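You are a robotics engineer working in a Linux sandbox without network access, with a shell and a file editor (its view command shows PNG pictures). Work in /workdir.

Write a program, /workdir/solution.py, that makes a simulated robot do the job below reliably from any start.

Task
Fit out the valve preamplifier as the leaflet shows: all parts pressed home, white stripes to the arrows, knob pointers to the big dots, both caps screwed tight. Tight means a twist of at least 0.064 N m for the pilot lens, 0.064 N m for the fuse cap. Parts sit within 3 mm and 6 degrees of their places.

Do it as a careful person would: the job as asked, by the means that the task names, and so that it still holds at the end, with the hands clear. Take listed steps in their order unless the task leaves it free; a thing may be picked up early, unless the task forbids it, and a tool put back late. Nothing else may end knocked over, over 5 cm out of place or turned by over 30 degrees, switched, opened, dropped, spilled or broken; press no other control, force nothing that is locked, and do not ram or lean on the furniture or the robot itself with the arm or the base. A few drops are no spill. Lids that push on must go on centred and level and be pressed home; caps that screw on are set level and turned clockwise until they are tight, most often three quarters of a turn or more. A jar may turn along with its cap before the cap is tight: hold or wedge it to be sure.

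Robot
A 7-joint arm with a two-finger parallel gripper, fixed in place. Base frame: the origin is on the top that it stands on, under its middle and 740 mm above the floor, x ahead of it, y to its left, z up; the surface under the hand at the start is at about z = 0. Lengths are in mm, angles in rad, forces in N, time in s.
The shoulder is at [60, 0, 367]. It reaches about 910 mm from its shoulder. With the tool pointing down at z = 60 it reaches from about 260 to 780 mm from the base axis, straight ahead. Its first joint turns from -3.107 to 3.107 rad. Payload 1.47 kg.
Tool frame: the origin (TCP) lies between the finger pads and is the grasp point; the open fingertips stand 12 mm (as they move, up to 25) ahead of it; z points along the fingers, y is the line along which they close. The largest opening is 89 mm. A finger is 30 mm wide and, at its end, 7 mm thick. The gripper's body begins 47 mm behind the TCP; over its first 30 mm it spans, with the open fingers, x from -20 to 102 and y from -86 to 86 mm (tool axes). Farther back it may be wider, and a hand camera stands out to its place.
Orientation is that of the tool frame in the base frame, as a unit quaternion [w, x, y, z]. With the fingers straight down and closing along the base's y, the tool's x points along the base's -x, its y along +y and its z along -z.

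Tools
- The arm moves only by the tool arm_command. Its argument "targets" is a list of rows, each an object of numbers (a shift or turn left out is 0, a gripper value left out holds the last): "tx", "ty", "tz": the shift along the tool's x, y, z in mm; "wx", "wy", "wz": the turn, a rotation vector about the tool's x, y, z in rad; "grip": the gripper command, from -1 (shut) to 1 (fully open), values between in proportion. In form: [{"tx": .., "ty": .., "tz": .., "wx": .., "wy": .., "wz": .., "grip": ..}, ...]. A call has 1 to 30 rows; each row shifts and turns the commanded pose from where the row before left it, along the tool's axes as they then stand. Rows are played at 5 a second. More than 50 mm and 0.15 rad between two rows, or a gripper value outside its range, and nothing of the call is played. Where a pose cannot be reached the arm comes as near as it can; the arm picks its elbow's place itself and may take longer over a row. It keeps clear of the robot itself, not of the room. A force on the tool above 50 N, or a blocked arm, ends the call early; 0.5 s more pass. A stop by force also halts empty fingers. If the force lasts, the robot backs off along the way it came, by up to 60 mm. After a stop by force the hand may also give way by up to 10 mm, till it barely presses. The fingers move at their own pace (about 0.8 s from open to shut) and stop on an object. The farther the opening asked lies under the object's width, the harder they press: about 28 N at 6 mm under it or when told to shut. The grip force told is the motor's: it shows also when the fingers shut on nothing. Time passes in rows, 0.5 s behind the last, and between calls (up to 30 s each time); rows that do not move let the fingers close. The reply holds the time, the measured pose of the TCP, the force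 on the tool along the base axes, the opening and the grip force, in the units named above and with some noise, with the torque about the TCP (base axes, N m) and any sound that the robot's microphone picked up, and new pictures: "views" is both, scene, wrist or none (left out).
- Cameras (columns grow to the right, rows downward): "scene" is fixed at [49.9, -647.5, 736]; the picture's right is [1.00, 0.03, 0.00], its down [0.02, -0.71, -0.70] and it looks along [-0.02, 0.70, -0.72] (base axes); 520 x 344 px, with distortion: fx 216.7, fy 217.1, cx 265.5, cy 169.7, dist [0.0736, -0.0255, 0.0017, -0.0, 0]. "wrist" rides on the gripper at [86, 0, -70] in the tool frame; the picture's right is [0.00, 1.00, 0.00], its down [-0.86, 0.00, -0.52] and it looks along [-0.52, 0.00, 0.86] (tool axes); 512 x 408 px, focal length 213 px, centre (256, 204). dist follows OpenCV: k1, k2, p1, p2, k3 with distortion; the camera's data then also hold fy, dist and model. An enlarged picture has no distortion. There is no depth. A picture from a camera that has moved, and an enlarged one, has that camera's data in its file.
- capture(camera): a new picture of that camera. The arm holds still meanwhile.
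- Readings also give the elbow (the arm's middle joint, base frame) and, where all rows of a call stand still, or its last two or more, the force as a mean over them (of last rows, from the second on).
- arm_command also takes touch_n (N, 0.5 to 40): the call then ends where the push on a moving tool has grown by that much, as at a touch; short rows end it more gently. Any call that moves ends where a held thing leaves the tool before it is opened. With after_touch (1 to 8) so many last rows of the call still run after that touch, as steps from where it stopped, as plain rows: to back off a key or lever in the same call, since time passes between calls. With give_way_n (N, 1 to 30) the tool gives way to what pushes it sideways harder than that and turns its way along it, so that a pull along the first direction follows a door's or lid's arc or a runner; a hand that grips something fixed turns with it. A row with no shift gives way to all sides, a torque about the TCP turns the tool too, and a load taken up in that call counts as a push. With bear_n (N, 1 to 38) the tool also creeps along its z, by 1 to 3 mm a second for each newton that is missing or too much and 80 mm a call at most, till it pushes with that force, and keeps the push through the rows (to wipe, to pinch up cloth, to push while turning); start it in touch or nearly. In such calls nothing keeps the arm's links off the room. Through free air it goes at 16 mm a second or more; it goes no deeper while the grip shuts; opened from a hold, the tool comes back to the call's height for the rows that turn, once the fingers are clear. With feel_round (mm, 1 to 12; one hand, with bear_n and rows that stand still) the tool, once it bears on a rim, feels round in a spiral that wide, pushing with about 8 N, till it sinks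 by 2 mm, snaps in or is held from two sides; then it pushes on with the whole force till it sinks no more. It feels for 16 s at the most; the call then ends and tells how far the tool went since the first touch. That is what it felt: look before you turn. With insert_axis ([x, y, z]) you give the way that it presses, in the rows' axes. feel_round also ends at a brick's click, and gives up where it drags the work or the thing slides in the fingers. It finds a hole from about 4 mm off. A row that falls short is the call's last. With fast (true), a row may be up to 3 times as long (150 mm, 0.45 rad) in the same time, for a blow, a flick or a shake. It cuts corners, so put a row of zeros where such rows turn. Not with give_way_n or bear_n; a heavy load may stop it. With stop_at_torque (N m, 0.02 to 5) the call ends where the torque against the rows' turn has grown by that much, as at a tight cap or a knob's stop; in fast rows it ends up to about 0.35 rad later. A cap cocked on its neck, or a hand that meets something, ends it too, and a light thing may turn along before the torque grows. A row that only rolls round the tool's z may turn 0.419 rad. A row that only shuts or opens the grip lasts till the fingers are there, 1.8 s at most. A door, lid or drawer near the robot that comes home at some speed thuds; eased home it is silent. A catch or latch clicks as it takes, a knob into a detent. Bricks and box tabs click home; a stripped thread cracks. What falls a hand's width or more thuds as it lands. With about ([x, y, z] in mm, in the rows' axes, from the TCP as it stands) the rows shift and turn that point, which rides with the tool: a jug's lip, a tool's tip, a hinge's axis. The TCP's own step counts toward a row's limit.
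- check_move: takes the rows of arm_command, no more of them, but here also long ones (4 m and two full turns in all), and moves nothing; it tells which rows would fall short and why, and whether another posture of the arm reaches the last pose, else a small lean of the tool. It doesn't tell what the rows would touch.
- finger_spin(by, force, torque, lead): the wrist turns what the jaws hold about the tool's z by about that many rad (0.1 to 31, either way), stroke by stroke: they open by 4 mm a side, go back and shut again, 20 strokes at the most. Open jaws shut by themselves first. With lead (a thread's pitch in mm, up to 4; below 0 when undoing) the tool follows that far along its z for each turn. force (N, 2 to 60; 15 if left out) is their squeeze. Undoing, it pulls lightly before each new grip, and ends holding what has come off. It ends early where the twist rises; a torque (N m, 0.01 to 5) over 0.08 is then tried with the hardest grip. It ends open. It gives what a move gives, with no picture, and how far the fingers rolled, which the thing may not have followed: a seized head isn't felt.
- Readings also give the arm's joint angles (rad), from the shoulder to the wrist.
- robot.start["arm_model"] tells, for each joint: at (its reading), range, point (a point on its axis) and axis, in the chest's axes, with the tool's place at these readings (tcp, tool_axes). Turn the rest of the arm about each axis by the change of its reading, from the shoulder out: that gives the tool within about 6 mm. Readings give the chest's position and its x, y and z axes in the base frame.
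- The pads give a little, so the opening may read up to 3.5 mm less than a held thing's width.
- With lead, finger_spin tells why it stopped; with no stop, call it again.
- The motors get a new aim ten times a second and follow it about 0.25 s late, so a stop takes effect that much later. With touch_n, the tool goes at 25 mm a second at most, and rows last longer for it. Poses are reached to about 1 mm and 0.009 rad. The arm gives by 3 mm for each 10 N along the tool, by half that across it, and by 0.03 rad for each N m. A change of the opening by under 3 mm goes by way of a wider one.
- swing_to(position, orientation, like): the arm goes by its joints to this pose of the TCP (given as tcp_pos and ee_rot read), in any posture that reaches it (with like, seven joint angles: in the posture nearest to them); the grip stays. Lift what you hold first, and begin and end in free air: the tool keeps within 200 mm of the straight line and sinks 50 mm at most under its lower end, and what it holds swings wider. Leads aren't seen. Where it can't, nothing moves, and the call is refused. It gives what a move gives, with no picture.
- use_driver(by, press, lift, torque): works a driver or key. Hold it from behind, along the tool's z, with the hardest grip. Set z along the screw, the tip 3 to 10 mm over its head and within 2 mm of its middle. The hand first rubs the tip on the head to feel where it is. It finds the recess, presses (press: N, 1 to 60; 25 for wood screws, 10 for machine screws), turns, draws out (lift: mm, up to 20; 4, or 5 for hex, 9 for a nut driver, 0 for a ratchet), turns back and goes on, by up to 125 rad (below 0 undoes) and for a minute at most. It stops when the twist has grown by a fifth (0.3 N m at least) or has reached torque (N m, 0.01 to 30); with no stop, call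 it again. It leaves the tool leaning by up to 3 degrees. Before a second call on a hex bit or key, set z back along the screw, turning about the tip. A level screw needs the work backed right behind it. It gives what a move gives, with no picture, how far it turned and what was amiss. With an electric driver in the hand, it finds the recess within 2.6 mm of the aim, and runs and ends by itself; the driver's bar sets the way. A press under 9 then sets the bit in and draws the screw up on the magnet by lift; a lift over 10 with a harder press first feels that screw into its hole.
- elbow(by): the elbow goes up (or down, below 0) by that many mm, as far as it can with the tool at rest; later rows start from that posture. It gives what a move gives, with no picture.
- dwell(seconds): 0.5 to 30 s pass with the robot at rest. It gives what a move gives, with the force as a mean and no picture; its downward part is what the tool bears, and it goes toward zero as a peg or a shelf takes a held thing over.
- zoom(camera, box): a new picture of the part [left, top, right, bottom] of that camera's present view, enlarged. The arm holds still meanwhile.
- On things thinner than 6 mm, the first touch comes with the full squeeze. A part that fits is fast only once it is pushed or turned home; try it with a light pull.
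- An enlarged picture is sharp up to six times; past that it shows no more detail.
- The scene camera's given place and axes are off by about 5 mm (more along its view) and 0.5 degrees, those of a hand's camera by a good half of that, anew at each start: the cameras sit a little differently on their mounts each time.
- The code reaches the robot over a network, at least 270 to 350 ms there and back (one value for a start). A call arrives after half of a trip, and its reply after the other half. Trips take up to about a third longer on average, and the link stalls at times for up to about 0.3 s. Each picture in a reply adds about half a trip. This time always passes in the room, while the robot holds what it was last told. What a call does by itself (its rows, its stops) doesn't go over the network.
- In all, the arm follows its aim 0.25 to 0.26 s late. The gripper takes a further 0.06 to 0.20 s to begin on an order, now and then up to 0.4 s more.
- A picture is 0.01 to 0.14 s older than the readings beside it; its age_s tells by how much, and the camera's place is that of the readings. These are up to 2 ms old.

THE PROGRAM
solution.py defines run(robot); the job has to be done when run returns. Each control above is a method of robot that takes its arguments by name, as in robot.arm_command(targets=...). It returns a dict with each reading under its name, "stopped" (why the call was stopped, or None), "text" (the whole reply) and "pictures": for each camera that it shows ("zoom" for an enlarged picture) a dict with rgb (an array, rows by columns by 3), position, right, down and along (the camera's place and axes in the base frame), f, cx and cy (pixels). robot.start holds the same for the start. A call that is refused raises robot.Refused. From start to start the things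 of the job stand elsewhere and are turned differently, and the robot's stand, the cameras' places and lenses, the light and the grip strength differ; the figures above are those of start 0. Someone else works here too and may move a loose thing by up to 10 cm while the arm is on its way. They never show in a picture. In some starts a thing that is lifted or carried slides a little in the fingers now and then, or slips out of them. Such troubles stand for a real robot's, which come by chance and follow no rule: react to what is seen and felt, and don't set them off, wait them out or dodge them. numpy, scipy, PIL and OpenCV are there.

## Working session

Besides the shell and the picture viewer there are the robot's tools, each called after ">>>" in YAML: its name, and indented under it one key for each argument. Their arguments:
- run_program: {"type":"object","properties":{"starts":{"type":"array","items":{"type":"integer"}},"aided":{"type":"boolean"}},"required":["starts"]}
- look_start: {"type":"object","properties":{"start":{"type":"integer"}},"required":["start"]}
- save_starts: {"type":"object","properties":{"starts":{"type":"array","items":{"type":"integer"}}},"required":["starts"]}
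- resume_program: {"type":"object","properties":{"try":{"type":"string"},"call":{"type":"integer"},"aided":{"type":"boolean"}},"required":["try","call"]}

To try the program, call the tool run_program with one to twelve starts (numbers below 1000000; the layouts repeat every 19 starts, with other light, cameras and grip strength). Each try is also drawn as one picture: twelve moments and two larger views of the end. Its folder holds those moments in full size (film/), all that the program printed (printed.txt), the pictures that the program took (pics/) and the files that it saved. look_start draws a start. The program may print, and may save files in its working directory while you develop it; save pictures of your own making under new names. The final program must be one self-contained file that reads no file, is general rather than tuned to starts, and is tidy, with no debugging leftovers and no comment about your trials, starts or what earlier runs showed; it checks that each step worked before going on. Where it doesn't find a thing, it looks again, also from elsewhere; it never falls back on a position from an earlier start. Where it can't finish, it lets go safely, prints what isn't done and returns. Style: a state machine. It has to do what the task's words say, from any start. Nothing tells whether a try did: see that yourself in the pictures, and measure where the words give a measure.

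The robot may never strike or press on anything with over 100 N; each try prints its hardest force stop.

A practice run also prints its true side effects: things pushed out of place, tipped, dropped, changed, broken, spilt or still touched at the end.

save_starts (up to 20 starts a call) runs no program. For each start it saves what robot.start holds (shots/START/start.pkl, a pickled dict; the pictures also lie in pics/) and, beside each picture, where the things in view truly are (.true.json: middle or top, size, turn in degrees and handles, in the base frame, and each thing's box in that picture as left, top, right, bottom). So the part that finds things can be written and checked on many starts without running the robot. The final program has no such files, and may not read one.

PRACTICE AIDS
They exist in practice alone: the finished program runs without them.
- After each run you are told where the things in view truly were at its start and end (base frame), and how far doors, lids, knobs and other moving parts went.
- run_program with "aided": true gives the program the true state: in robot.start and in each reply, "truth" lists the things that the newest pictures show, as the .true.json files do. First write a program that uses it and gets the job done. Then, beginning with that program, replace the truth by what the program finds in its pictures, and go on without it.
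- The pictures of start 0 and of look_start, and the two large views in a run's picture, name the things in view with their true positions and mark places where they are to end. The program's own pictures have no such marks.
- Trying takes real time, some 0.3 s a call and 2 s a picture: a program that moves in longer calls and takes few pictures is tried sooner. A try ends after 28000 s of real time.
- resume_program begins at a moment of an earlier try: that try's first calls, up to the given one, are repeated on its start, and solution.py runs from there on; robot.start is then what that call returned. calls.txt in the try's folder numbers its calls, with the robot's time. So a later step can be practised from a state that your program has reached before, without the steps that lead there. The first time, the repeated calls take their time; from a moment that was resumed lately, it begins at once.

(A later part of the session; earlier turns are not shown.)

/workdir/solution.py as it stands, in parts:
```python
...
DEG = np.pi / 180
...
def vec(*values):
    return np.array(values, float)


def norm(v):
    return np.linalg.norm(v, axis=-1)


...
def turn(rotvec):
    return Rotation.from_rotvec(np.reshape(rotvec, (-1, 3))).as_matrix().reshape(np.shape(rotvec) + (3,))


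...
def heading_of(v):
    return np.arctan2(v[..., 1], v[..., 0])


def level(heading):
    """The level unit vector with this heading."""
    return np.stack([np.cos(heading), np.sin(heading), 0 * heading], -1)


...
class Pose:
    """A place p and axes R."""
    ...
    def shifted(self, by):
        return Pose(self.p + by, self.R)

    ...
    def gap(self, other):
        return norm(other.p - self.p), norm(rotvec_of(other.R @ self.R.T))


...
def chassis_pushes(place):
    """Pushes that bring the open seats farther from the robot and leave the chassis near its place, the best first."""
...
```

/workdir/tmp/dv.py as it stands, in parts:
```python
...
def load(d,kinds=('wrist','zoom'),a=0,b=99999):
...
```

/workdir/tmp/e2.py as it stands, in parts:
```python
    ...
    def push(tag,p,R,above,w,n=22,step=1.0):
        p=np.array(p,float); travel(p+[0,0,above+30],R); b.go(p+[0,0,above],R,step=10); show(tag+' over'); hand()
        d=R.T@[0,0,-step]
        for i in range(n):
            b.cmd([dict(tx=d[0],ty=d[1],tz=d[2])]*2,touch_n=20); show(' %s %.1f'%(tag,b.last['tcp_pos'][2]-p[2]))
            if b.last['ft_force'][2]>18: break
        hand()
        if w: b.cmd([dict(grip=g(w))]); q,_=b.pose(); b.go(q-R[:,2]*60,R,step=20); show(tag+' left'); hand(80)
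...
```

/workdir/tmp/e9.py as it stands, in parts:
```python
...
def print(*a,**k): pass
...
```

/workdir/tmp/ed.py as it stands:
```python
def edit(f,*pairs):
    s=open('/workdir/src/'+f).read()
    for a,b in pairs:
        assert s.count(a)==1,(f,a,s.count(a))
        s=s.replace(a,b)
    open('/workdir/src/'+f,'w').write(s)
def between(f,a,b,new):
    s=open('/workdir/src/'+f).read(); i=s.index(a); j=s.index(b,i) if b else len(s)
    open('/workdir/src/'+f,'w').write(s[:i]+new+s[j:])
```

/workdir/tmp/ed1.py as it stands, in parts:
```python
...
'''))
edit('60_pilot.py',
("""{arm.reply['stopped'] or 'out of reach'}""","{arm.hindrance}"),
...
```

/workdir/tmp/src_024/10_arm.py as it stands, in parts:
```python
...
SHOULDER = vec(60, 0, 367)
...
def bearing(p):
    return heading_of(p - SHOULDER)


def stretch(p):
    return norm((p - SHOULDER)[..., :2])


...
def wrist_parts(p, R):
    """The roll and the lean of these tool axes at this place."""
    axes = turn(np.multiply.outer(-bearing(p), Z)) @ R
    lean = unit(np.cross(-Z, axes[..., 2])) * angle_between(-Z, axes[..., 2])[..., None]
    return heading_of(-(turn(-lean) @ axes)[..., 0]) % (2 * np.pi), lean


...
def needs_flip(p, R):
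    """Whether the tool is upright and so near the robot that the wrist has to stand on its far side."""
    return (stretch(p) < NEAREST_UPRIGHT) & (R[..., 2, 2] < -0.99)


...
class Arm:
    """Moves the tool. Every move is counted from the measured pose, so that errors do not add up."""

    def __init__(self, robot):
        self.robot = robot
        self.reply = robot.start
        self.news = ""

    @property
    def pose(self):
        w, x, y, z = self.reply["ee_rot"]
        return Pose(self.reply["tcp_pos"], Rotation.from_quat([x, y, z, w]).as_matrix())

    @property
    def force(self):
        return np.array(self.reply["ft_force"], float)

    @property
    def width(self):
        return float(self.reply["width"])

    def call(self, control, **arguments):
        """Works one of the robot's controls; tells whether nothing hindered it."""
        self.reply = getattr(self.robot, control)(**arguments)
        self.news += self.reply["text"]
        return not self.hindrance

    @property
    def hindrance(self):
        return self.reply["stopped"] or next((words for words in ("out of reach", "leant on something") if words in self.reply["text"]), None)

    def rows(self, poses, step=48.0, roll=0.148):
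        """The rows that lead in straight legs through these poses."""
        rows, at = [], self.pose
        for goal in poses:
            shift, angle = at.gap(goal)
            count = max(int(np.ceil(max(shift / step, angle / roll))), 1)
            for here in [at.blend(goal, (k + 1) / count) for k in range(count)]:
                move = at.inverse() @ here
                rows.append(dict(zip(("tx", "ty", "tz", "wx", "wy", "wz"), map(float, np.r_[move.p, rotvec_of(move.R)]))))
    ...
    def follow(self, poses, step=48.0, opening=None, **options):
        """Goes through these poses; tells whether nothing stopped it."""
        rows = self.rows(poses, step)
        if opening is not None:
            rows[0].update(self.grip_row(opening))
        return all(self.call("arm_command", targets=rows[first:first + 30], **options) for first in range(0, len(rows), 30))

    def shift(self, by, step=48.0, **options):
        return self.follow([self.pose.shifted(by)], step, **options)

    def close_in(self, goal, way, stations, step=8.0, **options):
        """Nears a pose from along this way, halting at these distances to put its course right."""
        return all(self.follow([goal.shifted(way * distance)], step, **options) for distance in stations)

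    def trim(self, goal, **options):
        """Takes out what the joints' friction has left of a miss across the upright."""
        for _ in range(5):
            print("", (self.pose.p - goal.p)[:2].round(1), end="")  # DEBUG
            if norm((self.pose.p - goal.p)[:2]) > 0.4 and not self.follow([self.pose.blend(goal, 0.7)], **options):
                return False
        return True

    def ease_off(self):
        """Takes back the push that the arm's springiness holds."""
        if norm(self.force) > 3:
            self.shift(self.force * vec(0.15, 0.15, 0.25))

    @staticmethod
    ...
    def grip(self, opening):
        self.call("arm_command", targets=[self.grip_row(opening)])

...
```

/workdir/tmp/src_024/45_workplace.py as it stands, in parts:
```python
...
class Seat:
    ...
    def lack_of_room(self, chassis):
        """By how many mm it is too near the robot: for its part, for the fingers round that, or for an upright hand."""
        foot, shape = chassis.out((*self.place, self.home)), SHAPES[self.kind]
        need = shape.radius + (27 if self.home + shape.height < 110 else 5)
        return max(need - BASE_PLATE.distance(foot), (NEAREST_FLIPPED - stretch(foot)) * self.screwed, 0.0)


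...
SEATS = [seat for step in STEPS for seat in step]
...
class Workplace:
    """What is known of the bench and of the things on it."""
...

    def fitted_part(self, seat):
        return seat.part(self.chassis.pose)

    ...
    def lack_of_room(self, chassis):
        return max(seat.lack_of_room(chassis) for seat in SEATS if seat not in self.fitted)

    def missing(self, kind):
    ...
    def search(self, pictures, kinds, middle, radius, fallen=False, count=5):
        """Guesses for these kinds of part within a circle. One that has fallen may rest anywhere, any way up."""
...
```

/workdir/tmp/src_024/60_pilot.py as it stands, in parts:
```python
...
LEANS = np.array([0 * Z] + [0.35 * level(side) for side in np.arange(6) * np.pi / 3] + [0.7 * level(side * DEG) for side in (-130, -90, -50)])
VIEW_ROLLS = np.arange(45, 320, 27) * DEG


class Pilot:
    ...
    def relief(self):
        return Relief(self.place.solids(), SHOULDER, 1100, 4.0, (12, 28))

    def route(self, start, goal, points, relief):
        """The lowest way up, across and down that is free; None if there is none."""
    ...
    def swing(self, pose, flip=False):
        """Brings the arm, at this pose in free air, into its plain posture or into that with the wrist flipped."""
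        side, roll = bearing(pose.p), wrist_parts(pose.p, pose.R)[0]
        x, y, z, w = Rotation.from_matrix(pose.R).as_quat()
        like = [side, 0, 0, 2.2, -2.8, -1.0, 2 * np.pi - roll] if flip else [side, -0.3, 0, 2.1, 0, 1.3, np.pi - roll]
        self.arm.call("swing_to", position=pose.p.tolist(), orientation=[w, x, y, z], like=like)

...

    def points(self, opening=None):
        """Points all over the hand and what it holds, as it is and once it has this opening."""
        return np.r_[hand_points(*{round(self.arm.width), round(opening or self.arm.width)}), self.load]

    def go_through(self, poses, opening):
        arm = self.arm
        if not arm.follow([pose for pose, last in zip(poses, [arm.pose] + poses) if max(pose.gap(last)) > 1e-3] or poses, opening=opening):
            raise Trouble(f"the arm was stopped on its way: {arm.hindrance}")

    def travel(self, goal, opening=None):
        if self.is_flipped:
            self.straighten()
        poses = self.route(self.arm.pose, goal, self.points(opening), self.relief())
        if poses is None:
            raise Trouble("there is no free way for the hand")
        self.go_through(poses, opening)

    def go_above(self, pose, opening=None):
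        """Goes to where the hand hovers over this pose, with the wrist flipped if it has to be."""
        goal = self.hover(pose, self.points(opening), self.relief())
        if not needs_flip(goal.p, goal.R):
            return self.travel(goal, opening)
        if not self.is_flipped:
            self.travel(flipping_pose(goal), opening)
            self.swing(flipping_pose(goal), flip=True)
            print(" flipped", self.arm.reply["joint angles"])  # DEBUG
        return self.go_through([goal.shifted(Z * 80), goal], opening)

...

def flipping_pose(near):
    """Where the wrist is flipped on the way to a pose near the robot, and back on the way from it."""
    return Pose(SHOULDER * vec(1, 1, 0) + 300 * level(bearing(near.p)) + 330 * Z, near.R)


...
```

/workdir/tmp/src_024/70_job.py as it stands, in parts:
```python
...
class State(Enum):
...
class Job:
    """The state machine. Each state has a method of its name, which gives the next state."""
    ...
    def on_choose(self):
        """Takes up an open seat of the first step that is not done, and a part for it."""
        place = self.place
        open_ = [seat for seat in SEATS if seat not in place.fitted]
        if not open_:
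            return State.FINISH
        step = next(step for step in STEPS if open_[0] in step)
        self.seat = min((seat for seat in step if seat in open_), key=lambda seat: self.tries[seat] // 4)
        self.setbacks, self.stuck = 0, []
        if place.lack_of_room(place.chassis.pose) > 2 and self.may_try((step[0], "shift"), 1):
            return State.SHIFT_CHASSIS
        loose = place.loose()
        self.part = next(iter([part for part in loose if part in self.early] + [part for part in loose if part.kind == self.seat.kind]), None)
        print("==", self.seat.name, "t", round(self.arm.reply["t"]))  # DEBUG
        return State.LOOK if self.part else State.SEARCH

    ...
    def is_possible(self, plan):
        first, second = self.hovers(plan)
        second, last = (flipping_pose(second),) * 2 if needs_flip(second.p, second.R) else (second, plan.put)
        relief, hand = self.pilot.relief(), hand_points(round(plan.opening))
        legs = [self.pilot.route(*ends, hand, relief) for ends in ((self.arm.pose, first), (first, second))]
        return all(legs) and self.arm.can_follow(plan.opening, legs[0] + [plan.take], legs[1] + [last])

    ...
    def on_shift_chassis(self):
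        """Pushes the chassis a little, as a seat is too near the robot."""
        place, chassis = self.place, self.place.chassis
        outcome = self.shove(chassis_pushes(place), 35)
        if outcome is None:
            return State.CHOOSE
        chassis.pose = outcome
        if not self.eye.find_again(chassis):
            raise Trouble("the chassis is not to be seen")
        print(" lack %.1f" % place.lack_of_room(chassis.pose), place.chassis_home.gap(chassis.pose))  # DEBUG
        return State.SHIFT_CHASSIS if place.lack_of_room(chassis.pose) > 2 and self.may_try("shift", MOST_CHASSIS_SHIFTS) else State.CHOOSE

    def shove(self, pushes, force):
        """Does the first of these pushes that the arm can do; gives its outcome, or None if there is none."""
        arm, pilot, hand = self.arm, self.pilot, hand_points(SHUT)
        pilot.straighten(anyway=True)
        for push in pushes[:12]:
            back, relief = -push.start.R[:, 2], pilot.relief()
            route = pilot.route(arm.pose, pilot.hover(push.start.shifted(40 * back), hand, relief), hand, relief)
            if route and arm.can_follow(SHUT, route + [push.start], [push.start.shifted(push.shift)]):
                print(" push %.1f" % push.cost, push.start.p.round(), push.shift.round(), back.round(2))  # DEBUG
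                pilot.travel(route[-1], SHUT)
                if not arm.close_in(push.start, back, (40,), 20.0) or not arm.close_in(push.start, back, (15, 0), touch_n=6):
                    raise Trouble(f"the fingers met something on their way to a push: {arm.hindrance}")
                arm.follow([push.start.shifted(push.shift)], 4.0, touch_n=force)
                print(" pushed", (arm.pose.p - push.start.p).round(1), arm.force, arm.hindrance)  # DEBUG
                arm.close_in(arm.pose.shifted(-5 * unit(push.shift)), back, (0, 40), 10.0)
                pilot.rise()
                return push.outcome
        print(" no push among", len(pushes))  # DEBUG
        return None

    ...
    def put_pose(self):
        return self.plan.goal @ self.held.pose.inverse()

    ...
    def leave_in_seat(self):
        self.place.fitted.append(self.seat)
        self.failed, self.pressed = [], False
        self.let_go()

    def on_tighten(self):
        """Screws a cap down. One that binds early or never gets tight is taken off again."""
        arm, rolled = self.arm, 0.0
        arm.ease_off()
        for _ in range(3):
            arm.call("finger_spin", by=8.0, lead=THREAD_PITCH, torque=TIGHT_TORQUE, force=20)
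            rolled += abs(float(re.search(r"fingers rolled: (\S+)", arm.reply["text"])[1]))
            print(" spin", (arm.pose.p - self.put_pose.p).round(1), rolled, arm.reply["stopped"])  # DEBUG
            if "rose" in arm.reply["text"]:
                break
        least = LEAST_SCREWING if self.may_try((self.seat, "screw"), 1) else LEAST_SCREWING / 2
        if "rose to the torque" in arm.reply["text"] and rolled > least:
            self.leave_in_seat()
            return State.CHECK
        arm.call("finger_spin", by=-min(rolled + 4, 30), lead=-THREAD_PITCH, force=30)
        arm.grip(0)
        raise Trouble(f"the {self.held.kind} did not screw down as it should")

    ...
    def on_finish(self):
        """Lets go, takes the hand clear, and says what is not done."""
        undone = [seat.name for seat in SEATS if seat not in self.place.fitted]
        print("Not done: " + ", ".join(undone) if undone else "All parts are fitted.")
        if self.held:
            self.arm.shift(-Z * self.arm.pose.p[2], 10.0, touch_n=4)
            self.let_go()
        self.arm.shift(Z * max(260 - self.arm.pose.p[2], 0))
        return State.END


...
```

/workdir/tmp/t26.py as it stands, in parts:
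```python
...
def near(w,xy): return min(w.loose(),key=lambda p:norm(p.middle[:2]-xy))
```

```bash
cd /workdir; for s in 024_start78 024_start70 024_start71 024_start73 024_start66 021_start60 021_start61 021_start62 021_start64 021_start67 021_start59; do echo $s; grep -B1 "finger_spin" runs/$s/texts.txt | sed 's/joints allow a turn about the tool.s z of//; s/stopped in row.*//; s/finger_spin/FS/; s/arm_command/AC/' | cut -c1-230 | grep -v "^--" | cut -d' ' -f2- ; done | head -90
```

```text
024_start78
AC 1741.6 [195.0, 491.7, 95.0] [-1.1, -0.8, 0.1] 24.4 [1.293, 0.518, 0.01, 2.082, -0.016, 0.539, 2.082] | : [1.571, -5.76] 
FS 1778.9 [195.0, 491.9, 93.3] [0.4, 0.3, 0.1] 37.3 [1.089, 0.531, 0.209, 2.089, -0.211, 0.527, 0.798] | fingers rolled: 7.994 strokes: 4
FS 1804.5 [194.6, 492.0, 92.2] [-0.5, 0.0, -0.7] 36.8 [1.304, 0.524, 0.002, 2.087, -0.023, 0.522, 0.993] | fingers rolled: 4.189 strokes: 4 stopped: the twist at the wrist rose to the torque asked for
AC 1898.5 [184.7, 222.2, 96.7] [-0.6, -0.7, 1.5] 22.9 [1.012, -0.066, 0.056, 2.998, 0.059, 0.215, 0.737] | : [2.443, -3.84] 
FS 1927.1 [184.0, 220.9, 94.4] [-1.5, -0.1, -0.2] 34.5 [0.635, -0.061, 0.471, 3.0, 0.183, 0.201, 2.367] | fingers rolled: 7.994 strokes: 4
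FS 1960.1 [184.4, 222.2, 93.1] [-0.8, 0.7, -1.0] 34.0 [0.759, -0.049, 0.332, 2.998, 0.119, 0.192, -0.187] | fingers rolled: 4.451 strokes: 4 stopped: the twist at the wrist rose to the torque asked for
024_start70
AC 1338.3 [208.3, 474.7, 95.4] [0.9, 0.2, 0.8] 24.7 [0.527, 0.66, 0.744, 2.093, -0.731, 0.663, -0.939] | : [5.236, -2.269] 
FS 1358.8 [208.8, 475.1, 93.8] [-0.1, -1.0, 0.2] 37.6 [1.785, 0.564, -0.508, 2.121, 0.517, 0.564, 3.061] | fingers rolled: 7.994 strokes: 3
FS 1392.7 [208.1, 474.3, 92.9] [0.5, -0.2, 1.2] 37.1 [1.185, 0.494, 0.079, 2.138, -0.065, 0.506, 0.775] | fingers rolled: 4.555 strokes: 4 stopped: the twist at the wrist rose to the torque asked for
AC 1496.0 [208.2, 204.6, 103.2] [0.3, 0.4, -0.2] 23.0 [1.086, -0.113, -0.168, 3.012, -0.103, 0.241, -1.857] | : [5.236, -1.92]
FS 1516.1 [208.3, 204.5, 101.9] [-0.3, 0.7, -0.7] 34.5 [0.349, -0.124, 0.696, 3.002, 0.325, 0.25, 2.714] | fingers rolled: 7.994 strokes: 3
FS 1549.6 [208.4, 205.0, 101.0] [-0.4, 0.0, 0.8] 34.7 [0.611, -0.101, 0.382, 3.004, 0.131, 0.239, 0.328] | fingers rolled: 4.555 strokes: 4 stopped: the twist at the wrist rose to the torque asked for
024_start71
AC 1389.2 [208.6, 525.5, 94.9] [1.1, -0.4, 0.1] 25.0 [0.878, 0.663, 0.44, 1.913, -0.436, 0.654, -0.499] | : [4.538, -2.967] 
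FS 1418.4 [208.7, 524.9, 93.1] [-0.3, -0.3, 0.7] 38.4 [1.246, 0.611, 0.047, 1.925, -0.023, 0.607, 0.946] | fingers rolled: 7.994 strokes: 4
FS 1444.3 [208.5, 524.9, 91.6] [0.7, 0.0, 0.5] 37.3 [1.276, 0.613, 0.017, 1.923, 0.007, 0.607, 1.307] | fingers rolled: 4.294 strokes: 4 stopped: the twist at the wrist rose to the torque asked for
AC 1499.9 [208.6, 255.3, 102.8] [0.9, 1.0, -0.9] 22.5 [1.443, 0.009, -0.396, 2.866, 0.016, 0.271, -1.218] | : [4.189, -1.745] 
FS 1528.6 [208.9, 255.3, 100.4] [-0.3, -0.3, 0.2] 34.8 [1.014, 0.021, 0.028, 2.859, -0.033, 0.272, 0.539] | fingers rolled: 7.994 strokes: 4
FS 1554.0 [208.9, 255.6, 98.7] [-0.2, -0.1, -0.4] 33.9 [0.857, 0.03, 0.18, 2.859, -0.059, 0.262, 1.127] | fingers rolled: 4.381 strokes: 4 stopped: the twist at the wrist rose to the torque asked for
024_start73
AC 1687.5 [518.8, 223.5, 95.3] [0.0, 0.0, 0.8] 24.9 [0.173, 0.543, 0.278, 2.07, -0.257, 0.565, -0.45] | : [4.363, -3.142] 
FS 1716.5 [519.0, 223.1, 93.0] [0.4, -1.3, -0.4] 37.8 [0.536, 0.527, -0.082, 2.077, 0.079, 0.541, 1.042] | fingers rolled: 7.994 strokes: 4
FS 1742.5 [518.8, 223.6, 91.8] [-0.3, -0.7, -0.4] 36.5 [0.648, 0.538, -0.194, 2.077, 0.208, 0.543, 1.518] | fingers rolled: 4.573 strokes: 4 stopped: the twist at the wrist rose to the torque asked for
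AC 1842.6 [327.6, 31.9, 102.0] [0.1, 0.6, 0.5] 22.4 [0.456, -0.063, -0.365, 2.957, -0.099, 0.243, -1.066] | : [4.189, -2.094] 
FS 1871.3 [328.0, 32.8, 100.4] [1.2, -0.5, -0.6] 34.4 [0.161, -0.049, -0.044, 2.957, -0.052, 0.23, 0.635] | fingers rolled: 7.994 strokes: 4
FS 1896.6 [327.9, 32.5, 99.6] [-0.3, -0.4, -0.1] 34.9 [0.075, -0.044, 0.044, 2.955, -0.054, 0.229, 1.033] | fingers rolled: 4.381 strokes: 4 stopped: the twist at the wrist rose to the torque asked for
024_start66
AC 1862.6 [468.3, -140.5, 95.4] [3.0, -0.4, 1.1] 23.9 [-0.614, 0.354, 0.258, 2.389, -0.244, 0.412, -1.101] | : [5.061, -2.618]
FS 1892.0 [468.7, -139.6, 93.2] [-0.1, 0.5, 0.2] 37.6 [-0.162, 0.356, -0.15, 2.381, 0.098, 0.417, 0.375] | fingers rolled: 7.994 strokes: 4
FS 1918.0 [469.4, -140.6, 92.8] [0.4, 0.3, -0.3] 36.9 [-0.044, 0.37, -0.26, 2.374, 0.183, 0.424, 0.7] | fingers rolled: 4.363 strokes: 4 stopped: the twist at the wrist rose to the torque asked for
021_start60
AC 1224.5 [623.1, -110.5, 94.4] [0.3, 1.1, -0.1] 24.4 [0.126, 0.719, -0.356, 1.782, 0.37, 0.707, 1.937] | : [1.396, -5.76] the tool went since the first touch: [-0.6, 0.4, -5.0] 
FS 1261.5 [622.9, -110.7, 93.2] [-0.6, 0.3, -0.5] 37.3 [-0.07, 0.689, -0.14, 1.789, 0.157, 0.679, 0.651] | fingers rolled: 7.994 strokes: 4
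FS 1287.3 [622.8, -110.8, 92.8] [0.7, -0.1, -0.5] 36.7 [-0.01, 0.693, -0.206, 1.796, 0.236, 0.672, 0.859] | fingers rolled: 4.294 strokes: 4 stopped: the twist at the wrist rose to the torque asked for
AC 1337.3 [352.7, -110.1, 97.2] [-0.8, -0.2, 0.3] 22.3 [0.623, 0.133, -0.892, 2.8, 0.391, 0.272, -0.353] | : [4.014, -2.967] 
FS 1365.8 [353.1, -110.4, 95.7] [-0.5, -0.2, -0.6] 34.8 [0.782, 0.194, -1.012, 2.777, 0.538, 0.311, 1.262] | fingers rolled: 7.994 strokes: 4
FS 1391.0 [353.5, -110.4, 94.3] [-0.9, 0.4, 0.0] 33.8 [0.799, 0.215, -1.019, 2.768, 0.607, 0.323, 1.709] | fingers rolled: 4.224 strokes: 4 stopped: the twist at the wrist rose to the torque asked for
021_start61
AC 1288.1 [207.9, 524.2, 96.3] [-0.9, 1.6, -0.6] 24.3 [0.667, 0.757, 0.691, 1.881, -0.698, 0.768, 0.098] | : [4.014, -3.316] 
FS 1317.3 [207.9, 525.0, 93.5] [-0.3, 0.0, -0.3] 36.0 [1.25, 0.621, 0.051, 1.895, -0.063, 0.653, 1.407] | fingers rolled: 7.994 strokes: 4
FS 1343.1 [208.0, 525.0, 92.2] [0.9, -0.5, -0.2] 36.9 [1.381, 0.625, -0.089, 1.895, 0.082, 0.651, 2.112] | fingers rolled: 4.224 strokes: 4 stopped: the twist at the wrist rose to the torque asked for
AC 1395.9 [208.9, 254.5, 102.7] [1.0, 0.5, -0.5] 22.9 [1.484, 0.005, -0.44, 2.871, 0.01, 0.265, 1.302] | : [1.745, -4.363] 
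FS 1432.4 [209.1, 254.4, 100.7] [-0.4, -0.3, -0.2] 35.0 [0.929, 0.017, 0.112, 2.862, 0.017, 0.271, -0.14] | fingers rolled: 7.994 strokes: 4
FS 1457.8 [209.4, 254.7, 99.5] [-0.9, -1.3, -0.1] 35.0 [0.789, 0.028, 0.246, 2.859, 0.012, 0.269, 0.429] | fingers rolled: 4.311 strokes: 4 stopped: the twist at the wrist rose to the torque asked for
021_start62
AC 1484.7 [524.4, -209.2, 95.1] [-0.6, -0.6, 0.6] 24.5 [-0.485, 0.517, 0.061, 2.087, -0.051, 0.536, 2.082] | : [1.745, -5.76] 
FS 1521.6 [524.7, -208.6, 93.5] [-0.3, 0.2, 0.1] 37.2 [-0.344, 0.524, -0.079, 2.08, 0.096, 0.541, 0.559] | fingers rolled: 7.994 strokes: 4
FS 1547.3 [524.8, -208.7, 92.7] [-0.5, 0.4, -0.5] 36.9 [-0.229, 0.534, -0.194, 2.079, 0.215, 0.548, 0.77] | fingers rolled: 4.189 strokes: 4 stopped: the twist at the wrist rose to the torque asked for
AC 1597.5 [254.9, -208.7, 102.0] [0.2, -0.5, -0.1] 22.6 [-0.679, -0.017, -0.143, 2.909, 0.019, 0.237, 2.164] | : [0.873, -5.236] 
FS 1633.1 [254.9, -208.2, 101.1] [0.1, 0.0, -0.4] 34.0 [-0.541, -0.016, -0.278, 2.916, 0.049, 0.222, 0.719] | fingers rolled: 7.994 strokes: 4
FS 1658.1 [255.0, -208.2, 100.2] [-0.5, 0.4, -0.3] 34.3 [-0.534, -0.009, -0.288, 2.911, -0.009, 0.229, 1.115] | fingers rolled: 4.224 strokes: 4 stopped: the twist at the wrist rose to the torque asked for
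021_start64
AC 1485.5 [220.2, 472.5, 94.5] [1.5, 3.9, 4.2] 24.3 [0.777, 0.565, 0.469, 2.087, -0.471, 0.611, -0.209] | : [4.189, -3.316] hardest press of base, trunk or arm so far: 38 N stops so far: 1
FS 1515.0 [220.7, 471.8, 92.1] [-0.1, 0.5, 0.7] 36.4 [1.159, 0.513, 0.086, 2.096, -0.108, 0.567, 1.251] | hardest press of base, trunk or arm so far: 38 N stops so far: 1 fingers rolled: 7.994 strokes: 4
FS 1541.0 [220.8, 471.9, 91.7] [-0.4, 0.3, 0.5] 37.1 [1.358, 0.515, -0.108, 2.098, 0.056, 0.56, 1.307] | hardest press of base, trunk or arm so far: 38 N stops so far: 1 fingers rolled: 4.119 strokes: 4 stopped: the twist at t
AC 1640.8 [218.2, 201.6, 102.2] [-0.9, -0.9, 1.6] 22.5 [0.302, -0.117, 0.7, 2.995, 0.283, 0.244, -1.766] | : [1.396, -1.396] hardest press of base, trunk or arm so far: 38 N stops so far: 1 
FS 1688.1 [219.0, 201.5, 100.4] [0.5, 0.6, 0.2] 34.6 [0.552, -0.086, 0.393, 2.991, 0.082, 0.239, -2.0] | hardest press of base, trunk or arm so far: 38 N stops so far: 1 fingers rolled: 7.994 strokes: 6
FS 1713.1 [218.6, 201.6, 98.9] [-0.2, -0.1, 0.0] 34.6 [0.548, -0.079, 0.393, 2.99, 0.059, 0.236, -1.597] | hardest press of base, trunk or arm so far: 38 N stops so far: 1 fingers rolled: 4.276 strokes: 4 stopped: the twist at
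021_start67
AC 1398.3 [241.9, 171.4, 95.5] [-0.3, 0.8, -0.4] 24.8 [0.169, -0.087, 0.677, 3.014, 0.3, 0.199, 1.504] | : [1.047, -4.712] 
FS 1435.1 [242.1, 171.7, 93.9] [0.0, 0.0, 0.4] 37.6 [0.375, -0.066, 0.435, 3.014, 0.187, 0.19, 0.152] | fingers rolled: 7.994 strokes: 4
FS 1461.2 [241.8, 171.8, 92.3] [0.1, -0.3, -0.3] 37.9 [0.335, -0.058, 0.476, 3.012, 0.211, 0.183, 0.618] | fingers rolled: 4.451 strokes: 4 stopped: the twist at the wrist rose to the torque asked for
AC 1557.9 [438.9, -12.6, 97.1] [-0.3, -0.3, 0.8] 22.4 [0.356, 0.241, -0.347, 2.578, 0.243, 0.342, -0.48] | : [4.189, -3.491] 
FS 1586.7 [439.1, -13.0, 94.9] [0.3, -0.5, -0.5] 34.4 [0.546, 0.276, -0.517, 2.564, 0.387, 0.363, 1.136] | fingers rolled: 7.994 strokes: 4
FS 1612.3 [439.0, -13.1, 93.9] [1.2, 0.2, -0.5] 34.0 [0.548, 0.283, -0.518, 2.557, 0.387, 0.374, 1.454] | fingers rolled: 4.381 strokes: 4 stopped: the twist at the wrist rose to the torque asked for
021_start59
AC 1268.8 [194.3, 492.3, 95.0] [-1.0, 0.2, 0.7] 24.8 [1.487, 0.529, -0.18, 2.073, 0.166, 0.555, 2.044] | : [1.571, -5.934] 
FS 1306.6 [194.3, 492.2, 93.3] [-0.1, 0.1, 0.0] 37.8 [1.204, 0.529, 0.103, 2.072, -0.124, 0.552, 0.833] | fingers rolled: 7.994 strokes: 4
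FS 1332.4 [194.7, 492.4, 92.0] [0.1, -0.9, 0.0] 37.0 [1.295, 0.531, 0.014, 2.068, -0.045, 0.552, 1.246] | fingers rolled: 4.468 strokes: 4 stopped: the twist at the wrist rose to the torque asked for
```

```bash
cd /workdir; grep -n "arm_command" runs/024_start82/texts.txt | awk '$3>135 && $3<330' | sed 's/joints allow a turn about the tool.s z of//; s/arm_command/AC/' | grep -B2 -A1 "stopped\|-2[0-9]\.[0-9], " | cut -c1-330 | head -30; grep -l "hardest press\|leant" runs/024*/texts.txt; python3 -c "
import pickle;print(pickle.load(open('shots/0/start.pkl','rb'))['arm_model'])"
```

```text
86:86 AC 174.3 [188.9, 173.8, 79.7] [-0.1, -0.1, -0.1] 0.0 [0.497, 0.038, 0.344, 2.909, 0.37, 0.468, 0.555] | : [2.443, -3.491]
87:87 AC 175.8 [184.8, 172.2, 66.5] [-0.2, -0.5, 1.1] 0.0 [0.506, 0.103, 0.349, 2.916, 0.368, 0.391, 0.553] | : [2.443, -4.712]
88:88 AC 177.8 [183.9, 178.3, 65.3] [0.4, -0.6, -0.8] 0.0 [0.522, 0.122, 0.346, 2.894, 0.34, 0.405, 0.604] | : [2.443, -4.712] stopped in row 5: the force on the tool changed by as much as was asked; the commanded pose now lies on the row's line, as far along as the tool got
89:89 AC 178.8 [184.0, 172.7, 65.5] [-0.5, -0.2, 0.6] 0.0 [0.506, 0.112, 0.346, 2.909, 0.365, 0.4, 0.564] | : [2.443, -4.712]
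--
108:108 AC 224.4 [187.4, 174.8, 79.8] [0.5, -1.2, -0.8] 0.0 [1.068, 0.038, -0.197, 2.906, 0.389, 0.478, 0.559] | : [2.443, -3.491]
109:109 AC 225.8 [182.4, 174.5, 64.7] [-0.3, 0.3, -1.5] 0.0 [1.068, 0.113, -0.155, 2.901, 0.529, 0.414, 0.464] | : [2.618, -3.665]
110:110 AC 228.0 [181.6, 180.1, 65.0] [0.0, -0.3, 0.4] 0.0 [1.075, 0.122, -0.148, 2.883, 0.508, 0.428, 0.503] | : [2.618, -3.665] stopped in row 5: the force on the tool changed by as much as was asked; the commanded pose now lies on the row's line, as far along as the tool got
111:111 AC 229.0 [181.8, 175.5, 65.1] [-0.3, -0.5, -0.7] 0.0 [1.061, 0.113, -0.15, 2.897, 0.524, 0.422, 0.473] | : [2.618, -3.665]
--
128:128 AC 265.9 [185.6, 175.5, 79.7] [0.1, 0.6, 0.2] 0.0 [1.07, 0.035, -0.192, 2.909, 0.398, 0.476, 0.569] | : [2.443, -3.491]
129:129 AC 267.2 [181.7, 175.9, 65.7] [-0.3, 0.2, 1.1] 0.0 [1.07, 0.108, -0.154, 2.901, 0.524, 0.419, 0.478] | : [2.618, -3.665]
130:130 AC 269.4 [181.4, 181.1, 65.7] [0.3, 0.6, -0.6] 0.0 [1.079, 0.119, -0.148, 2.883, 0.496, 0.431, 0.527] | : [2.618, -3.665] stopped in row 5: the force on the tool changed by as much as was asked; the commanded pose now lies on the row's line, as far along as the tool got
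131:131 AC 270.4 [180.5, 176.0, 65.7] [0.7, 0.6, 0.5] 0.0 [1.066, 0.108, -0.148, 2.899, 0.515, 0.422, 0.497] | : [2.618, -3.665]
--
148:148 AC 307.5 [203.4, 179.6, 79.6] [-0.6, 0.1, 0.1] 0.1 [0.972, 0.089, -0.061, 2.827, -0.023, 0.527, 1.012] | : [2.094, -4.014]
149:149 AC 308.9 [201.9, 175.7, 65.5] [0.0, 1.1, 0.1] 0.1 [0.963, 0.15, -0.058, 2.829, -0.01, 0.469, 0.995] | : [2.793, -4.189]
150:150 AC 311.0 [200.1, 181.7, 65.5] [8.8, -29.7, 12.7] 0.1 [0.974, 0.164, -0.049, 2.803, 0.0, 0.494, 1.018] | : [2.793, -4.887]
151:151 AC 311.9 [200.1, 181.6, 65.4] [5.4, -20.8, 8.5] 0.1 [0.97, 0.162, -0.047, 2.808, 0.003, 0.489, 1.009] | : [2.793, -4.887]
152:152 AC 313.6 [207.6, 195.7, 103.0] [-0.1, -0.4, 0.1] 0.1 [0.965, 0.021, -0.038, 2.784, -0.009, 0.637, 1.014] | : [1.92, -4.014]
{'at': [-0.52604, -0.02793, 0.03456, 1.96838, 0.00105, 1.20114, 2.64993], 'range': [[-3.05433, 3.05433], [-2.02458, 2.05949], [-3.05433, 3.05433], [-0.05236, 3.15905], [-3.05433, 3.05433], [-1.65806, 3.10669], [-3.05433, 3.05433]], 'point': [[60.0, 0.0, 0.0], [60.0, 0.0, 0.0], [52.9, 4.1, 292.9], [99.2, -20.7, 294.4], [405.4, -184.6, 242.9], [405.4, -184.6, 242.9], [472.4, -220.5, 145.9]], 'axis': [[0.0, 0.0, 1.0], [0.5021, 0.8648, 0.0], [-0.0242, 0.014, 0.9996], [0.4719, 0.8816, -0.001], [0.8219, -0.4404, -0.3613], [0.4723, 0.8815, 0.0], [-0.0001, 0.0, -1.0]], 'slides': [False, False, False, False, False, False, False], 'tcp': [472.4, -220.5, -3.9], 'tool_axes': [[-1.0, 0.0002, 0.0001], [0.0002, 1.0, 0.0], [-0.0001, 0.0, -1.0]]}
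```

```bash
cd /workdir/tmp; cat > ed2.py <<'E'
from ed import *
edit('10_arm.py',
("""        if norm(self.force) > 3:
            self.shift(self.force * vec(0.15, 0.15, 0.25))
""","""        for _ in range(5):
            if norm(self.force) > 3:
                self.shift(self.force * 0.25)
"""),
("""    def call(self, control""","""    @property
    def joints(self):
        return np.array(self.reply["joint angles"], float)

    def pose_at(self, joints):
        \"\"\"Where the tool is with these joint angles.\"\"\"
        model, pose = self.model, Pose(SHOULDER * Z)
        for angle, point, axis in zip(joints - model["at"], np.array(model["point"]), np.array(model["axis"])):
            pose = pose @ Pose(point, turn(axis * angle)) @ Pose(-point)
        return pose @ Pose(model["tcp"], np.transpose(model["tool_axes"]))

    def call(self, control"""),
("""        self.reply = robot.start
""","""        self.reply, self.model = robot.start, robot.start["arm_model"]
"""),
("""    def close_in(self""","""    def swing(self, joints, pieces=1):
        \"\"\"Goes through free air to these joint angles, in so many swings.\"\"\"
        for via in np.linspace(self.joints, joints, pieces + 1)[1:]:
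            pose = self.pose_at(via)
            x, y, z, w = Rotation.from_matrix(pose.R).as_quat()
            self.call("swing_to", position=pose.p.tolist(), orientation=[w, x, y, z], like=via.tolist())

    def close_in(self"""),
)
between('60_pilot.py',"    @property\n    def is_flipped","    def points(self",'''    @property
    def is_flipped(self):
        return needs_flip(self.arm.pose.p, self.arm.pose.R) and abs(self.arm.joints[4]) > 1.9

    def straighten(self, anyway=False):
        """Brings the arm back to its plain posture, high above the bench, if it is flipped or has begun to wind itself up."""
        arm = self.arm
        if self.is_flipped:
            self.go_through([arm.pose.shifted(Z * 80), self.flipping_pose(arm.pose)], None)
            arm.swing(posture(PLAIN, bearing(arm.pose.p), 4.3), 3)
        if anyway or abs(arm.joints[2]) > 0.9 or abs(arm.joints[4]) > 1.9:
            print(" straighten", arm.reply["joint angles"], end="")  # DEBUG
            joints = posture(PLAIN, np.clip(bearing(arm.pose.p), -1.5, 1.5), np.clip(wrist_parts(arm.pose.p, arm.pose.R)[0], 2, 4.3))
            rest = arm.pose_at(joints)
            arm.follow(self.route(arm.pose, rest, self.points(), self.relief()) or [arm.pose.shifted(Z * (rest.p[2] - arm.pose.p[2]))])
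            if arm.pose.p[2] > 300:
                arm.swing(joints)
            print(" ->", arm.reply["joint angles"])  # DEBUG

    def flipping_pose(self, near):
        """Where the wrist is flipped on the way to a pose near the robot, and back on the way from it."""
        return self.arm.pose_at(posture(FLIPPED, bearing(near.p)))

''')
edit('60_pilot.py',
("""            self.travel(flipping_pose(goal), opening)
            self.swing(flipping_pose(goal), flip=True)
""","""            self.travel(self.flipping_pose(goal), opening)
            self.arm.swing(posture(FLIPPED, bearing(goal.p)), 3)
"""),
('''def flipping_pose(near):
    """Where the wrist is flipped on the way to a pose near the robot, and back on the way from it."""
    return Pose(SHOULDER * vec(1, 1, 0) + 300 * level(bearing(near.p)) + 330 * Z, near.R)
''','''def posture(joints, side, roll=np.pi):
    """These joint angles, with the arm turned to this bearing and the hand rolled."""
    return joints + vec(side, 0, 0, 0, 0, 0, np.pi - roll)
'''),
("VIEW_ROLLS = np.arange(45, 320, 27) * DEG\n","VIEW_ROLLS = np.arange(45, 320, 27) * DEG\nPLAIN, FLIPPED = vec(0, -0.335, 0, 2.169, 0, 1.307, 0), vec(0.885, 0.13, -0.96, 1.94, -3.03, -1.13, 1.07)\n"))
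edit('70_job.py',("(flipping_pose(second),)","(self.pilot.flipping_pose(second),)"),
("""                arm.follow([push.start.shifted(push.shift)], 4.0, touch_n=force)
                print(" pushed", (arm.pose.p - push.start.p).round(1), arm.force, arm.hindrance)  # DEBUG
""","""                end = push.start.shifted(push.shift)
                for _ in range(4):
                    if arm.pose.gap(end)[0] < 3 or not arm.follow([end], 4.0, touch_n=force):
                        break
                    print(" pushed", (arm.pose.p - push.start.p).round(1), arm.force, arm.hindrance)  # DEBUG
                print(" pushed", (arm.pose.p - push.start.p).round(1), arm.force, arm.hindrance)  # DEBUG
                arm.ease_off()
"""),
("self.shove(chassis_pushes(place), 35)","self.shove(chassis_pushes(place), 40)"),
("        open_ = [seat for seat in SEATS if seat not in place.fitted]\n","        open_ = place.open_seats()\n"),
("[seat.name for seat in SEATS if seat not in self.place.fitted]","[seat.name for seat in self.place.open_seats()]"))
edit('45_workplace.py',("""        return max(seat.lack_of_room(chassis) for seat in SEATS if seat not in self.fitted)
""","""        return max(seat.lack_of_room(chassis) for seat in self.open_seats())
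"""),("    def fitted_part(self, seat):","    def open_seats(self):\n        return [seat for seat in SEATS if seat not in self.fitted]\n\n    def fitted_part(self, seat):"))
E
python3 ed2.py; cat ed.py mk.sh
cat > x1.py <<'E'

import os
START=int(os.getcwd().split('start')[-1])
ONLY={74:['pilot lens'],93:['pilot lens'],66:['fuse cap'],85:['fuse cap'],69:['fuse cap'],88:['fuse cap'],68:['fuse cap'],87:['fuse cap'],82:['pilot lens'],73:['pilot lens','fuse cap']}[START]
Workplace.open_seats=lambda self:[s for s in SEATS if s not in self.fitted and s.name in ONLY]
hemmed_in_later=lambda place:[]
def own(self):
    arm=self.arm; arm.ease_off(); rolled=0; width=self.plan.width
    a,b=map(float,re.search(r"z of: \[(\S+), (\S+)\]",arm.reply['text']).groups())
    hi=min(a-.25,1.1); lo=max(b+.25,hi-2.2); hi=min(a-.25,lo+2.2); home=Pose(self.put_pose.p,arm.pose.R); print(' range',a,b,lo,hi,arm.joints)
    def at(angle,z): return Pose([*home.p[:2],z],home.R@turn(Z*angle))
    z=arm.pose.p[2]
    for k in range(16):
        if k or lo<-.3:
            arm.grip(width+9); now=heading_of((home.R.T@arm.pose.R)[:,0])
            now=now if k==0 else last
            arm.call('arm_command',targets=arm.rows([at(x,z) for x in np.linspace(now,lo,4)[1:]]))
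            print('  back',(arm.pose.p-home.p).round(1),arm.force,arm.joints,arm.hindrance)
            arm.grip(0); start=lo
        else: start=0
        n=int((hi-start)/(.3 if rolled+hi-start<10.5 else .1))+1; d=(hi-start)/n
        R0=arm.pose.R
        ok=arm.call('arm_command',targets=[dict(wz=d,tz=d*1.5/6.283)]*n,stop_at_torque=0.1)
        got=heading_of((R0.T@arm.pose.R)[:,0]); rolled+=got; last=start+got; z-=got*1.5/6.283
        print('  stroke %.2f %.2f'%(got,rolled),(arm.pose.p-home.p).round(1),arm.force,arm.reply['moment'],arm.width,arm.joints,arm.reply['text'].split('chest axes')[-1][-200:].replace('\n',' '))
        if not ok: break
    arm.call('dwell',seconds=1); print('  dwell',arm.reply['moment'],arm.force)
    self.leave_in_seat()
    return State.CHECK
if START in (74,66,69,68,82,73): Job.on_tighten=own
E
cat dbg.py x1.py > x1d.py; cd ..; sh tmp/mk.sh tmp/x1d.py; python3 tmp/lint.py solution.py | grep -v "unused local"; cd tmp; python3 - <<'E'
from kin import *
class R: start=pickle.load(open('/workdir/shots/0/start.pkl','rb'))
a=Arm(R)
for q in (posture(PLAIN,.3,4.3),posture(FLIPPED,.355),posture(FLIPPED,-.79)):
    p=a.pose_at(q); print(p.p,stretch(p.p),bearing(p.p),wrist_parts(p.p,p.R))
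for q in np.linspace([-0.648,-0.609,-0.119,2.574,-0.077,1.169,-1.552],posture(FLIPPED,-.79),7): print(a.pose_at(q).p)
E
```

```text
def edit(f,*pairs):
    s=open('/workdir/src/'+f).read()
    for a,b in pairs:
        assert s.count(a)==1,(f,a,s.count(a))
        s=s.replace(a,b)
    open('/workdir/src/'+f,'w').write(s)
def between(f,a,b,new):
    s=open('/workdir/src/'+f).read(); i=s.index(a); j=s.index(b,i) if b else len(s)
    open('/workdir/src/'+f,'w').write(s[:i]+new+s[j:])
cd /workdir; sh tmp/build.sh; cat tmp/sol.py $1 > solution.py
unused globals ['TO_BIG_DOT', 'run']
unused methods []
[423.24 112.36 399.97] 380.2192529918297 0.29998931761597974 (4.300012593158258, array([-0., -0.,  0.]))
[380.11 119.17 330.18] 341.5739412195225 0.3563927125953738 (5.092888344064043, array([-0.01,  0.  ,  0.  ]))
[ 300.75 -242.3   330.18] 341.57394121952245 -0.7886072874046265 (5.092888344064044, array([-0.01,  0.  ,  0.  ]))
[ 271.29 -212.46  329.8 ]
[ 321.88 -339.39  386.14]
[ 405.91 -389.06  451.07]
[ 485.56 -355.99  469.77]
[ 506.01 -282.93  421.11]
[ 435.04 -233.98  346.96]
[ 300.75 -242.3   330.18]
```

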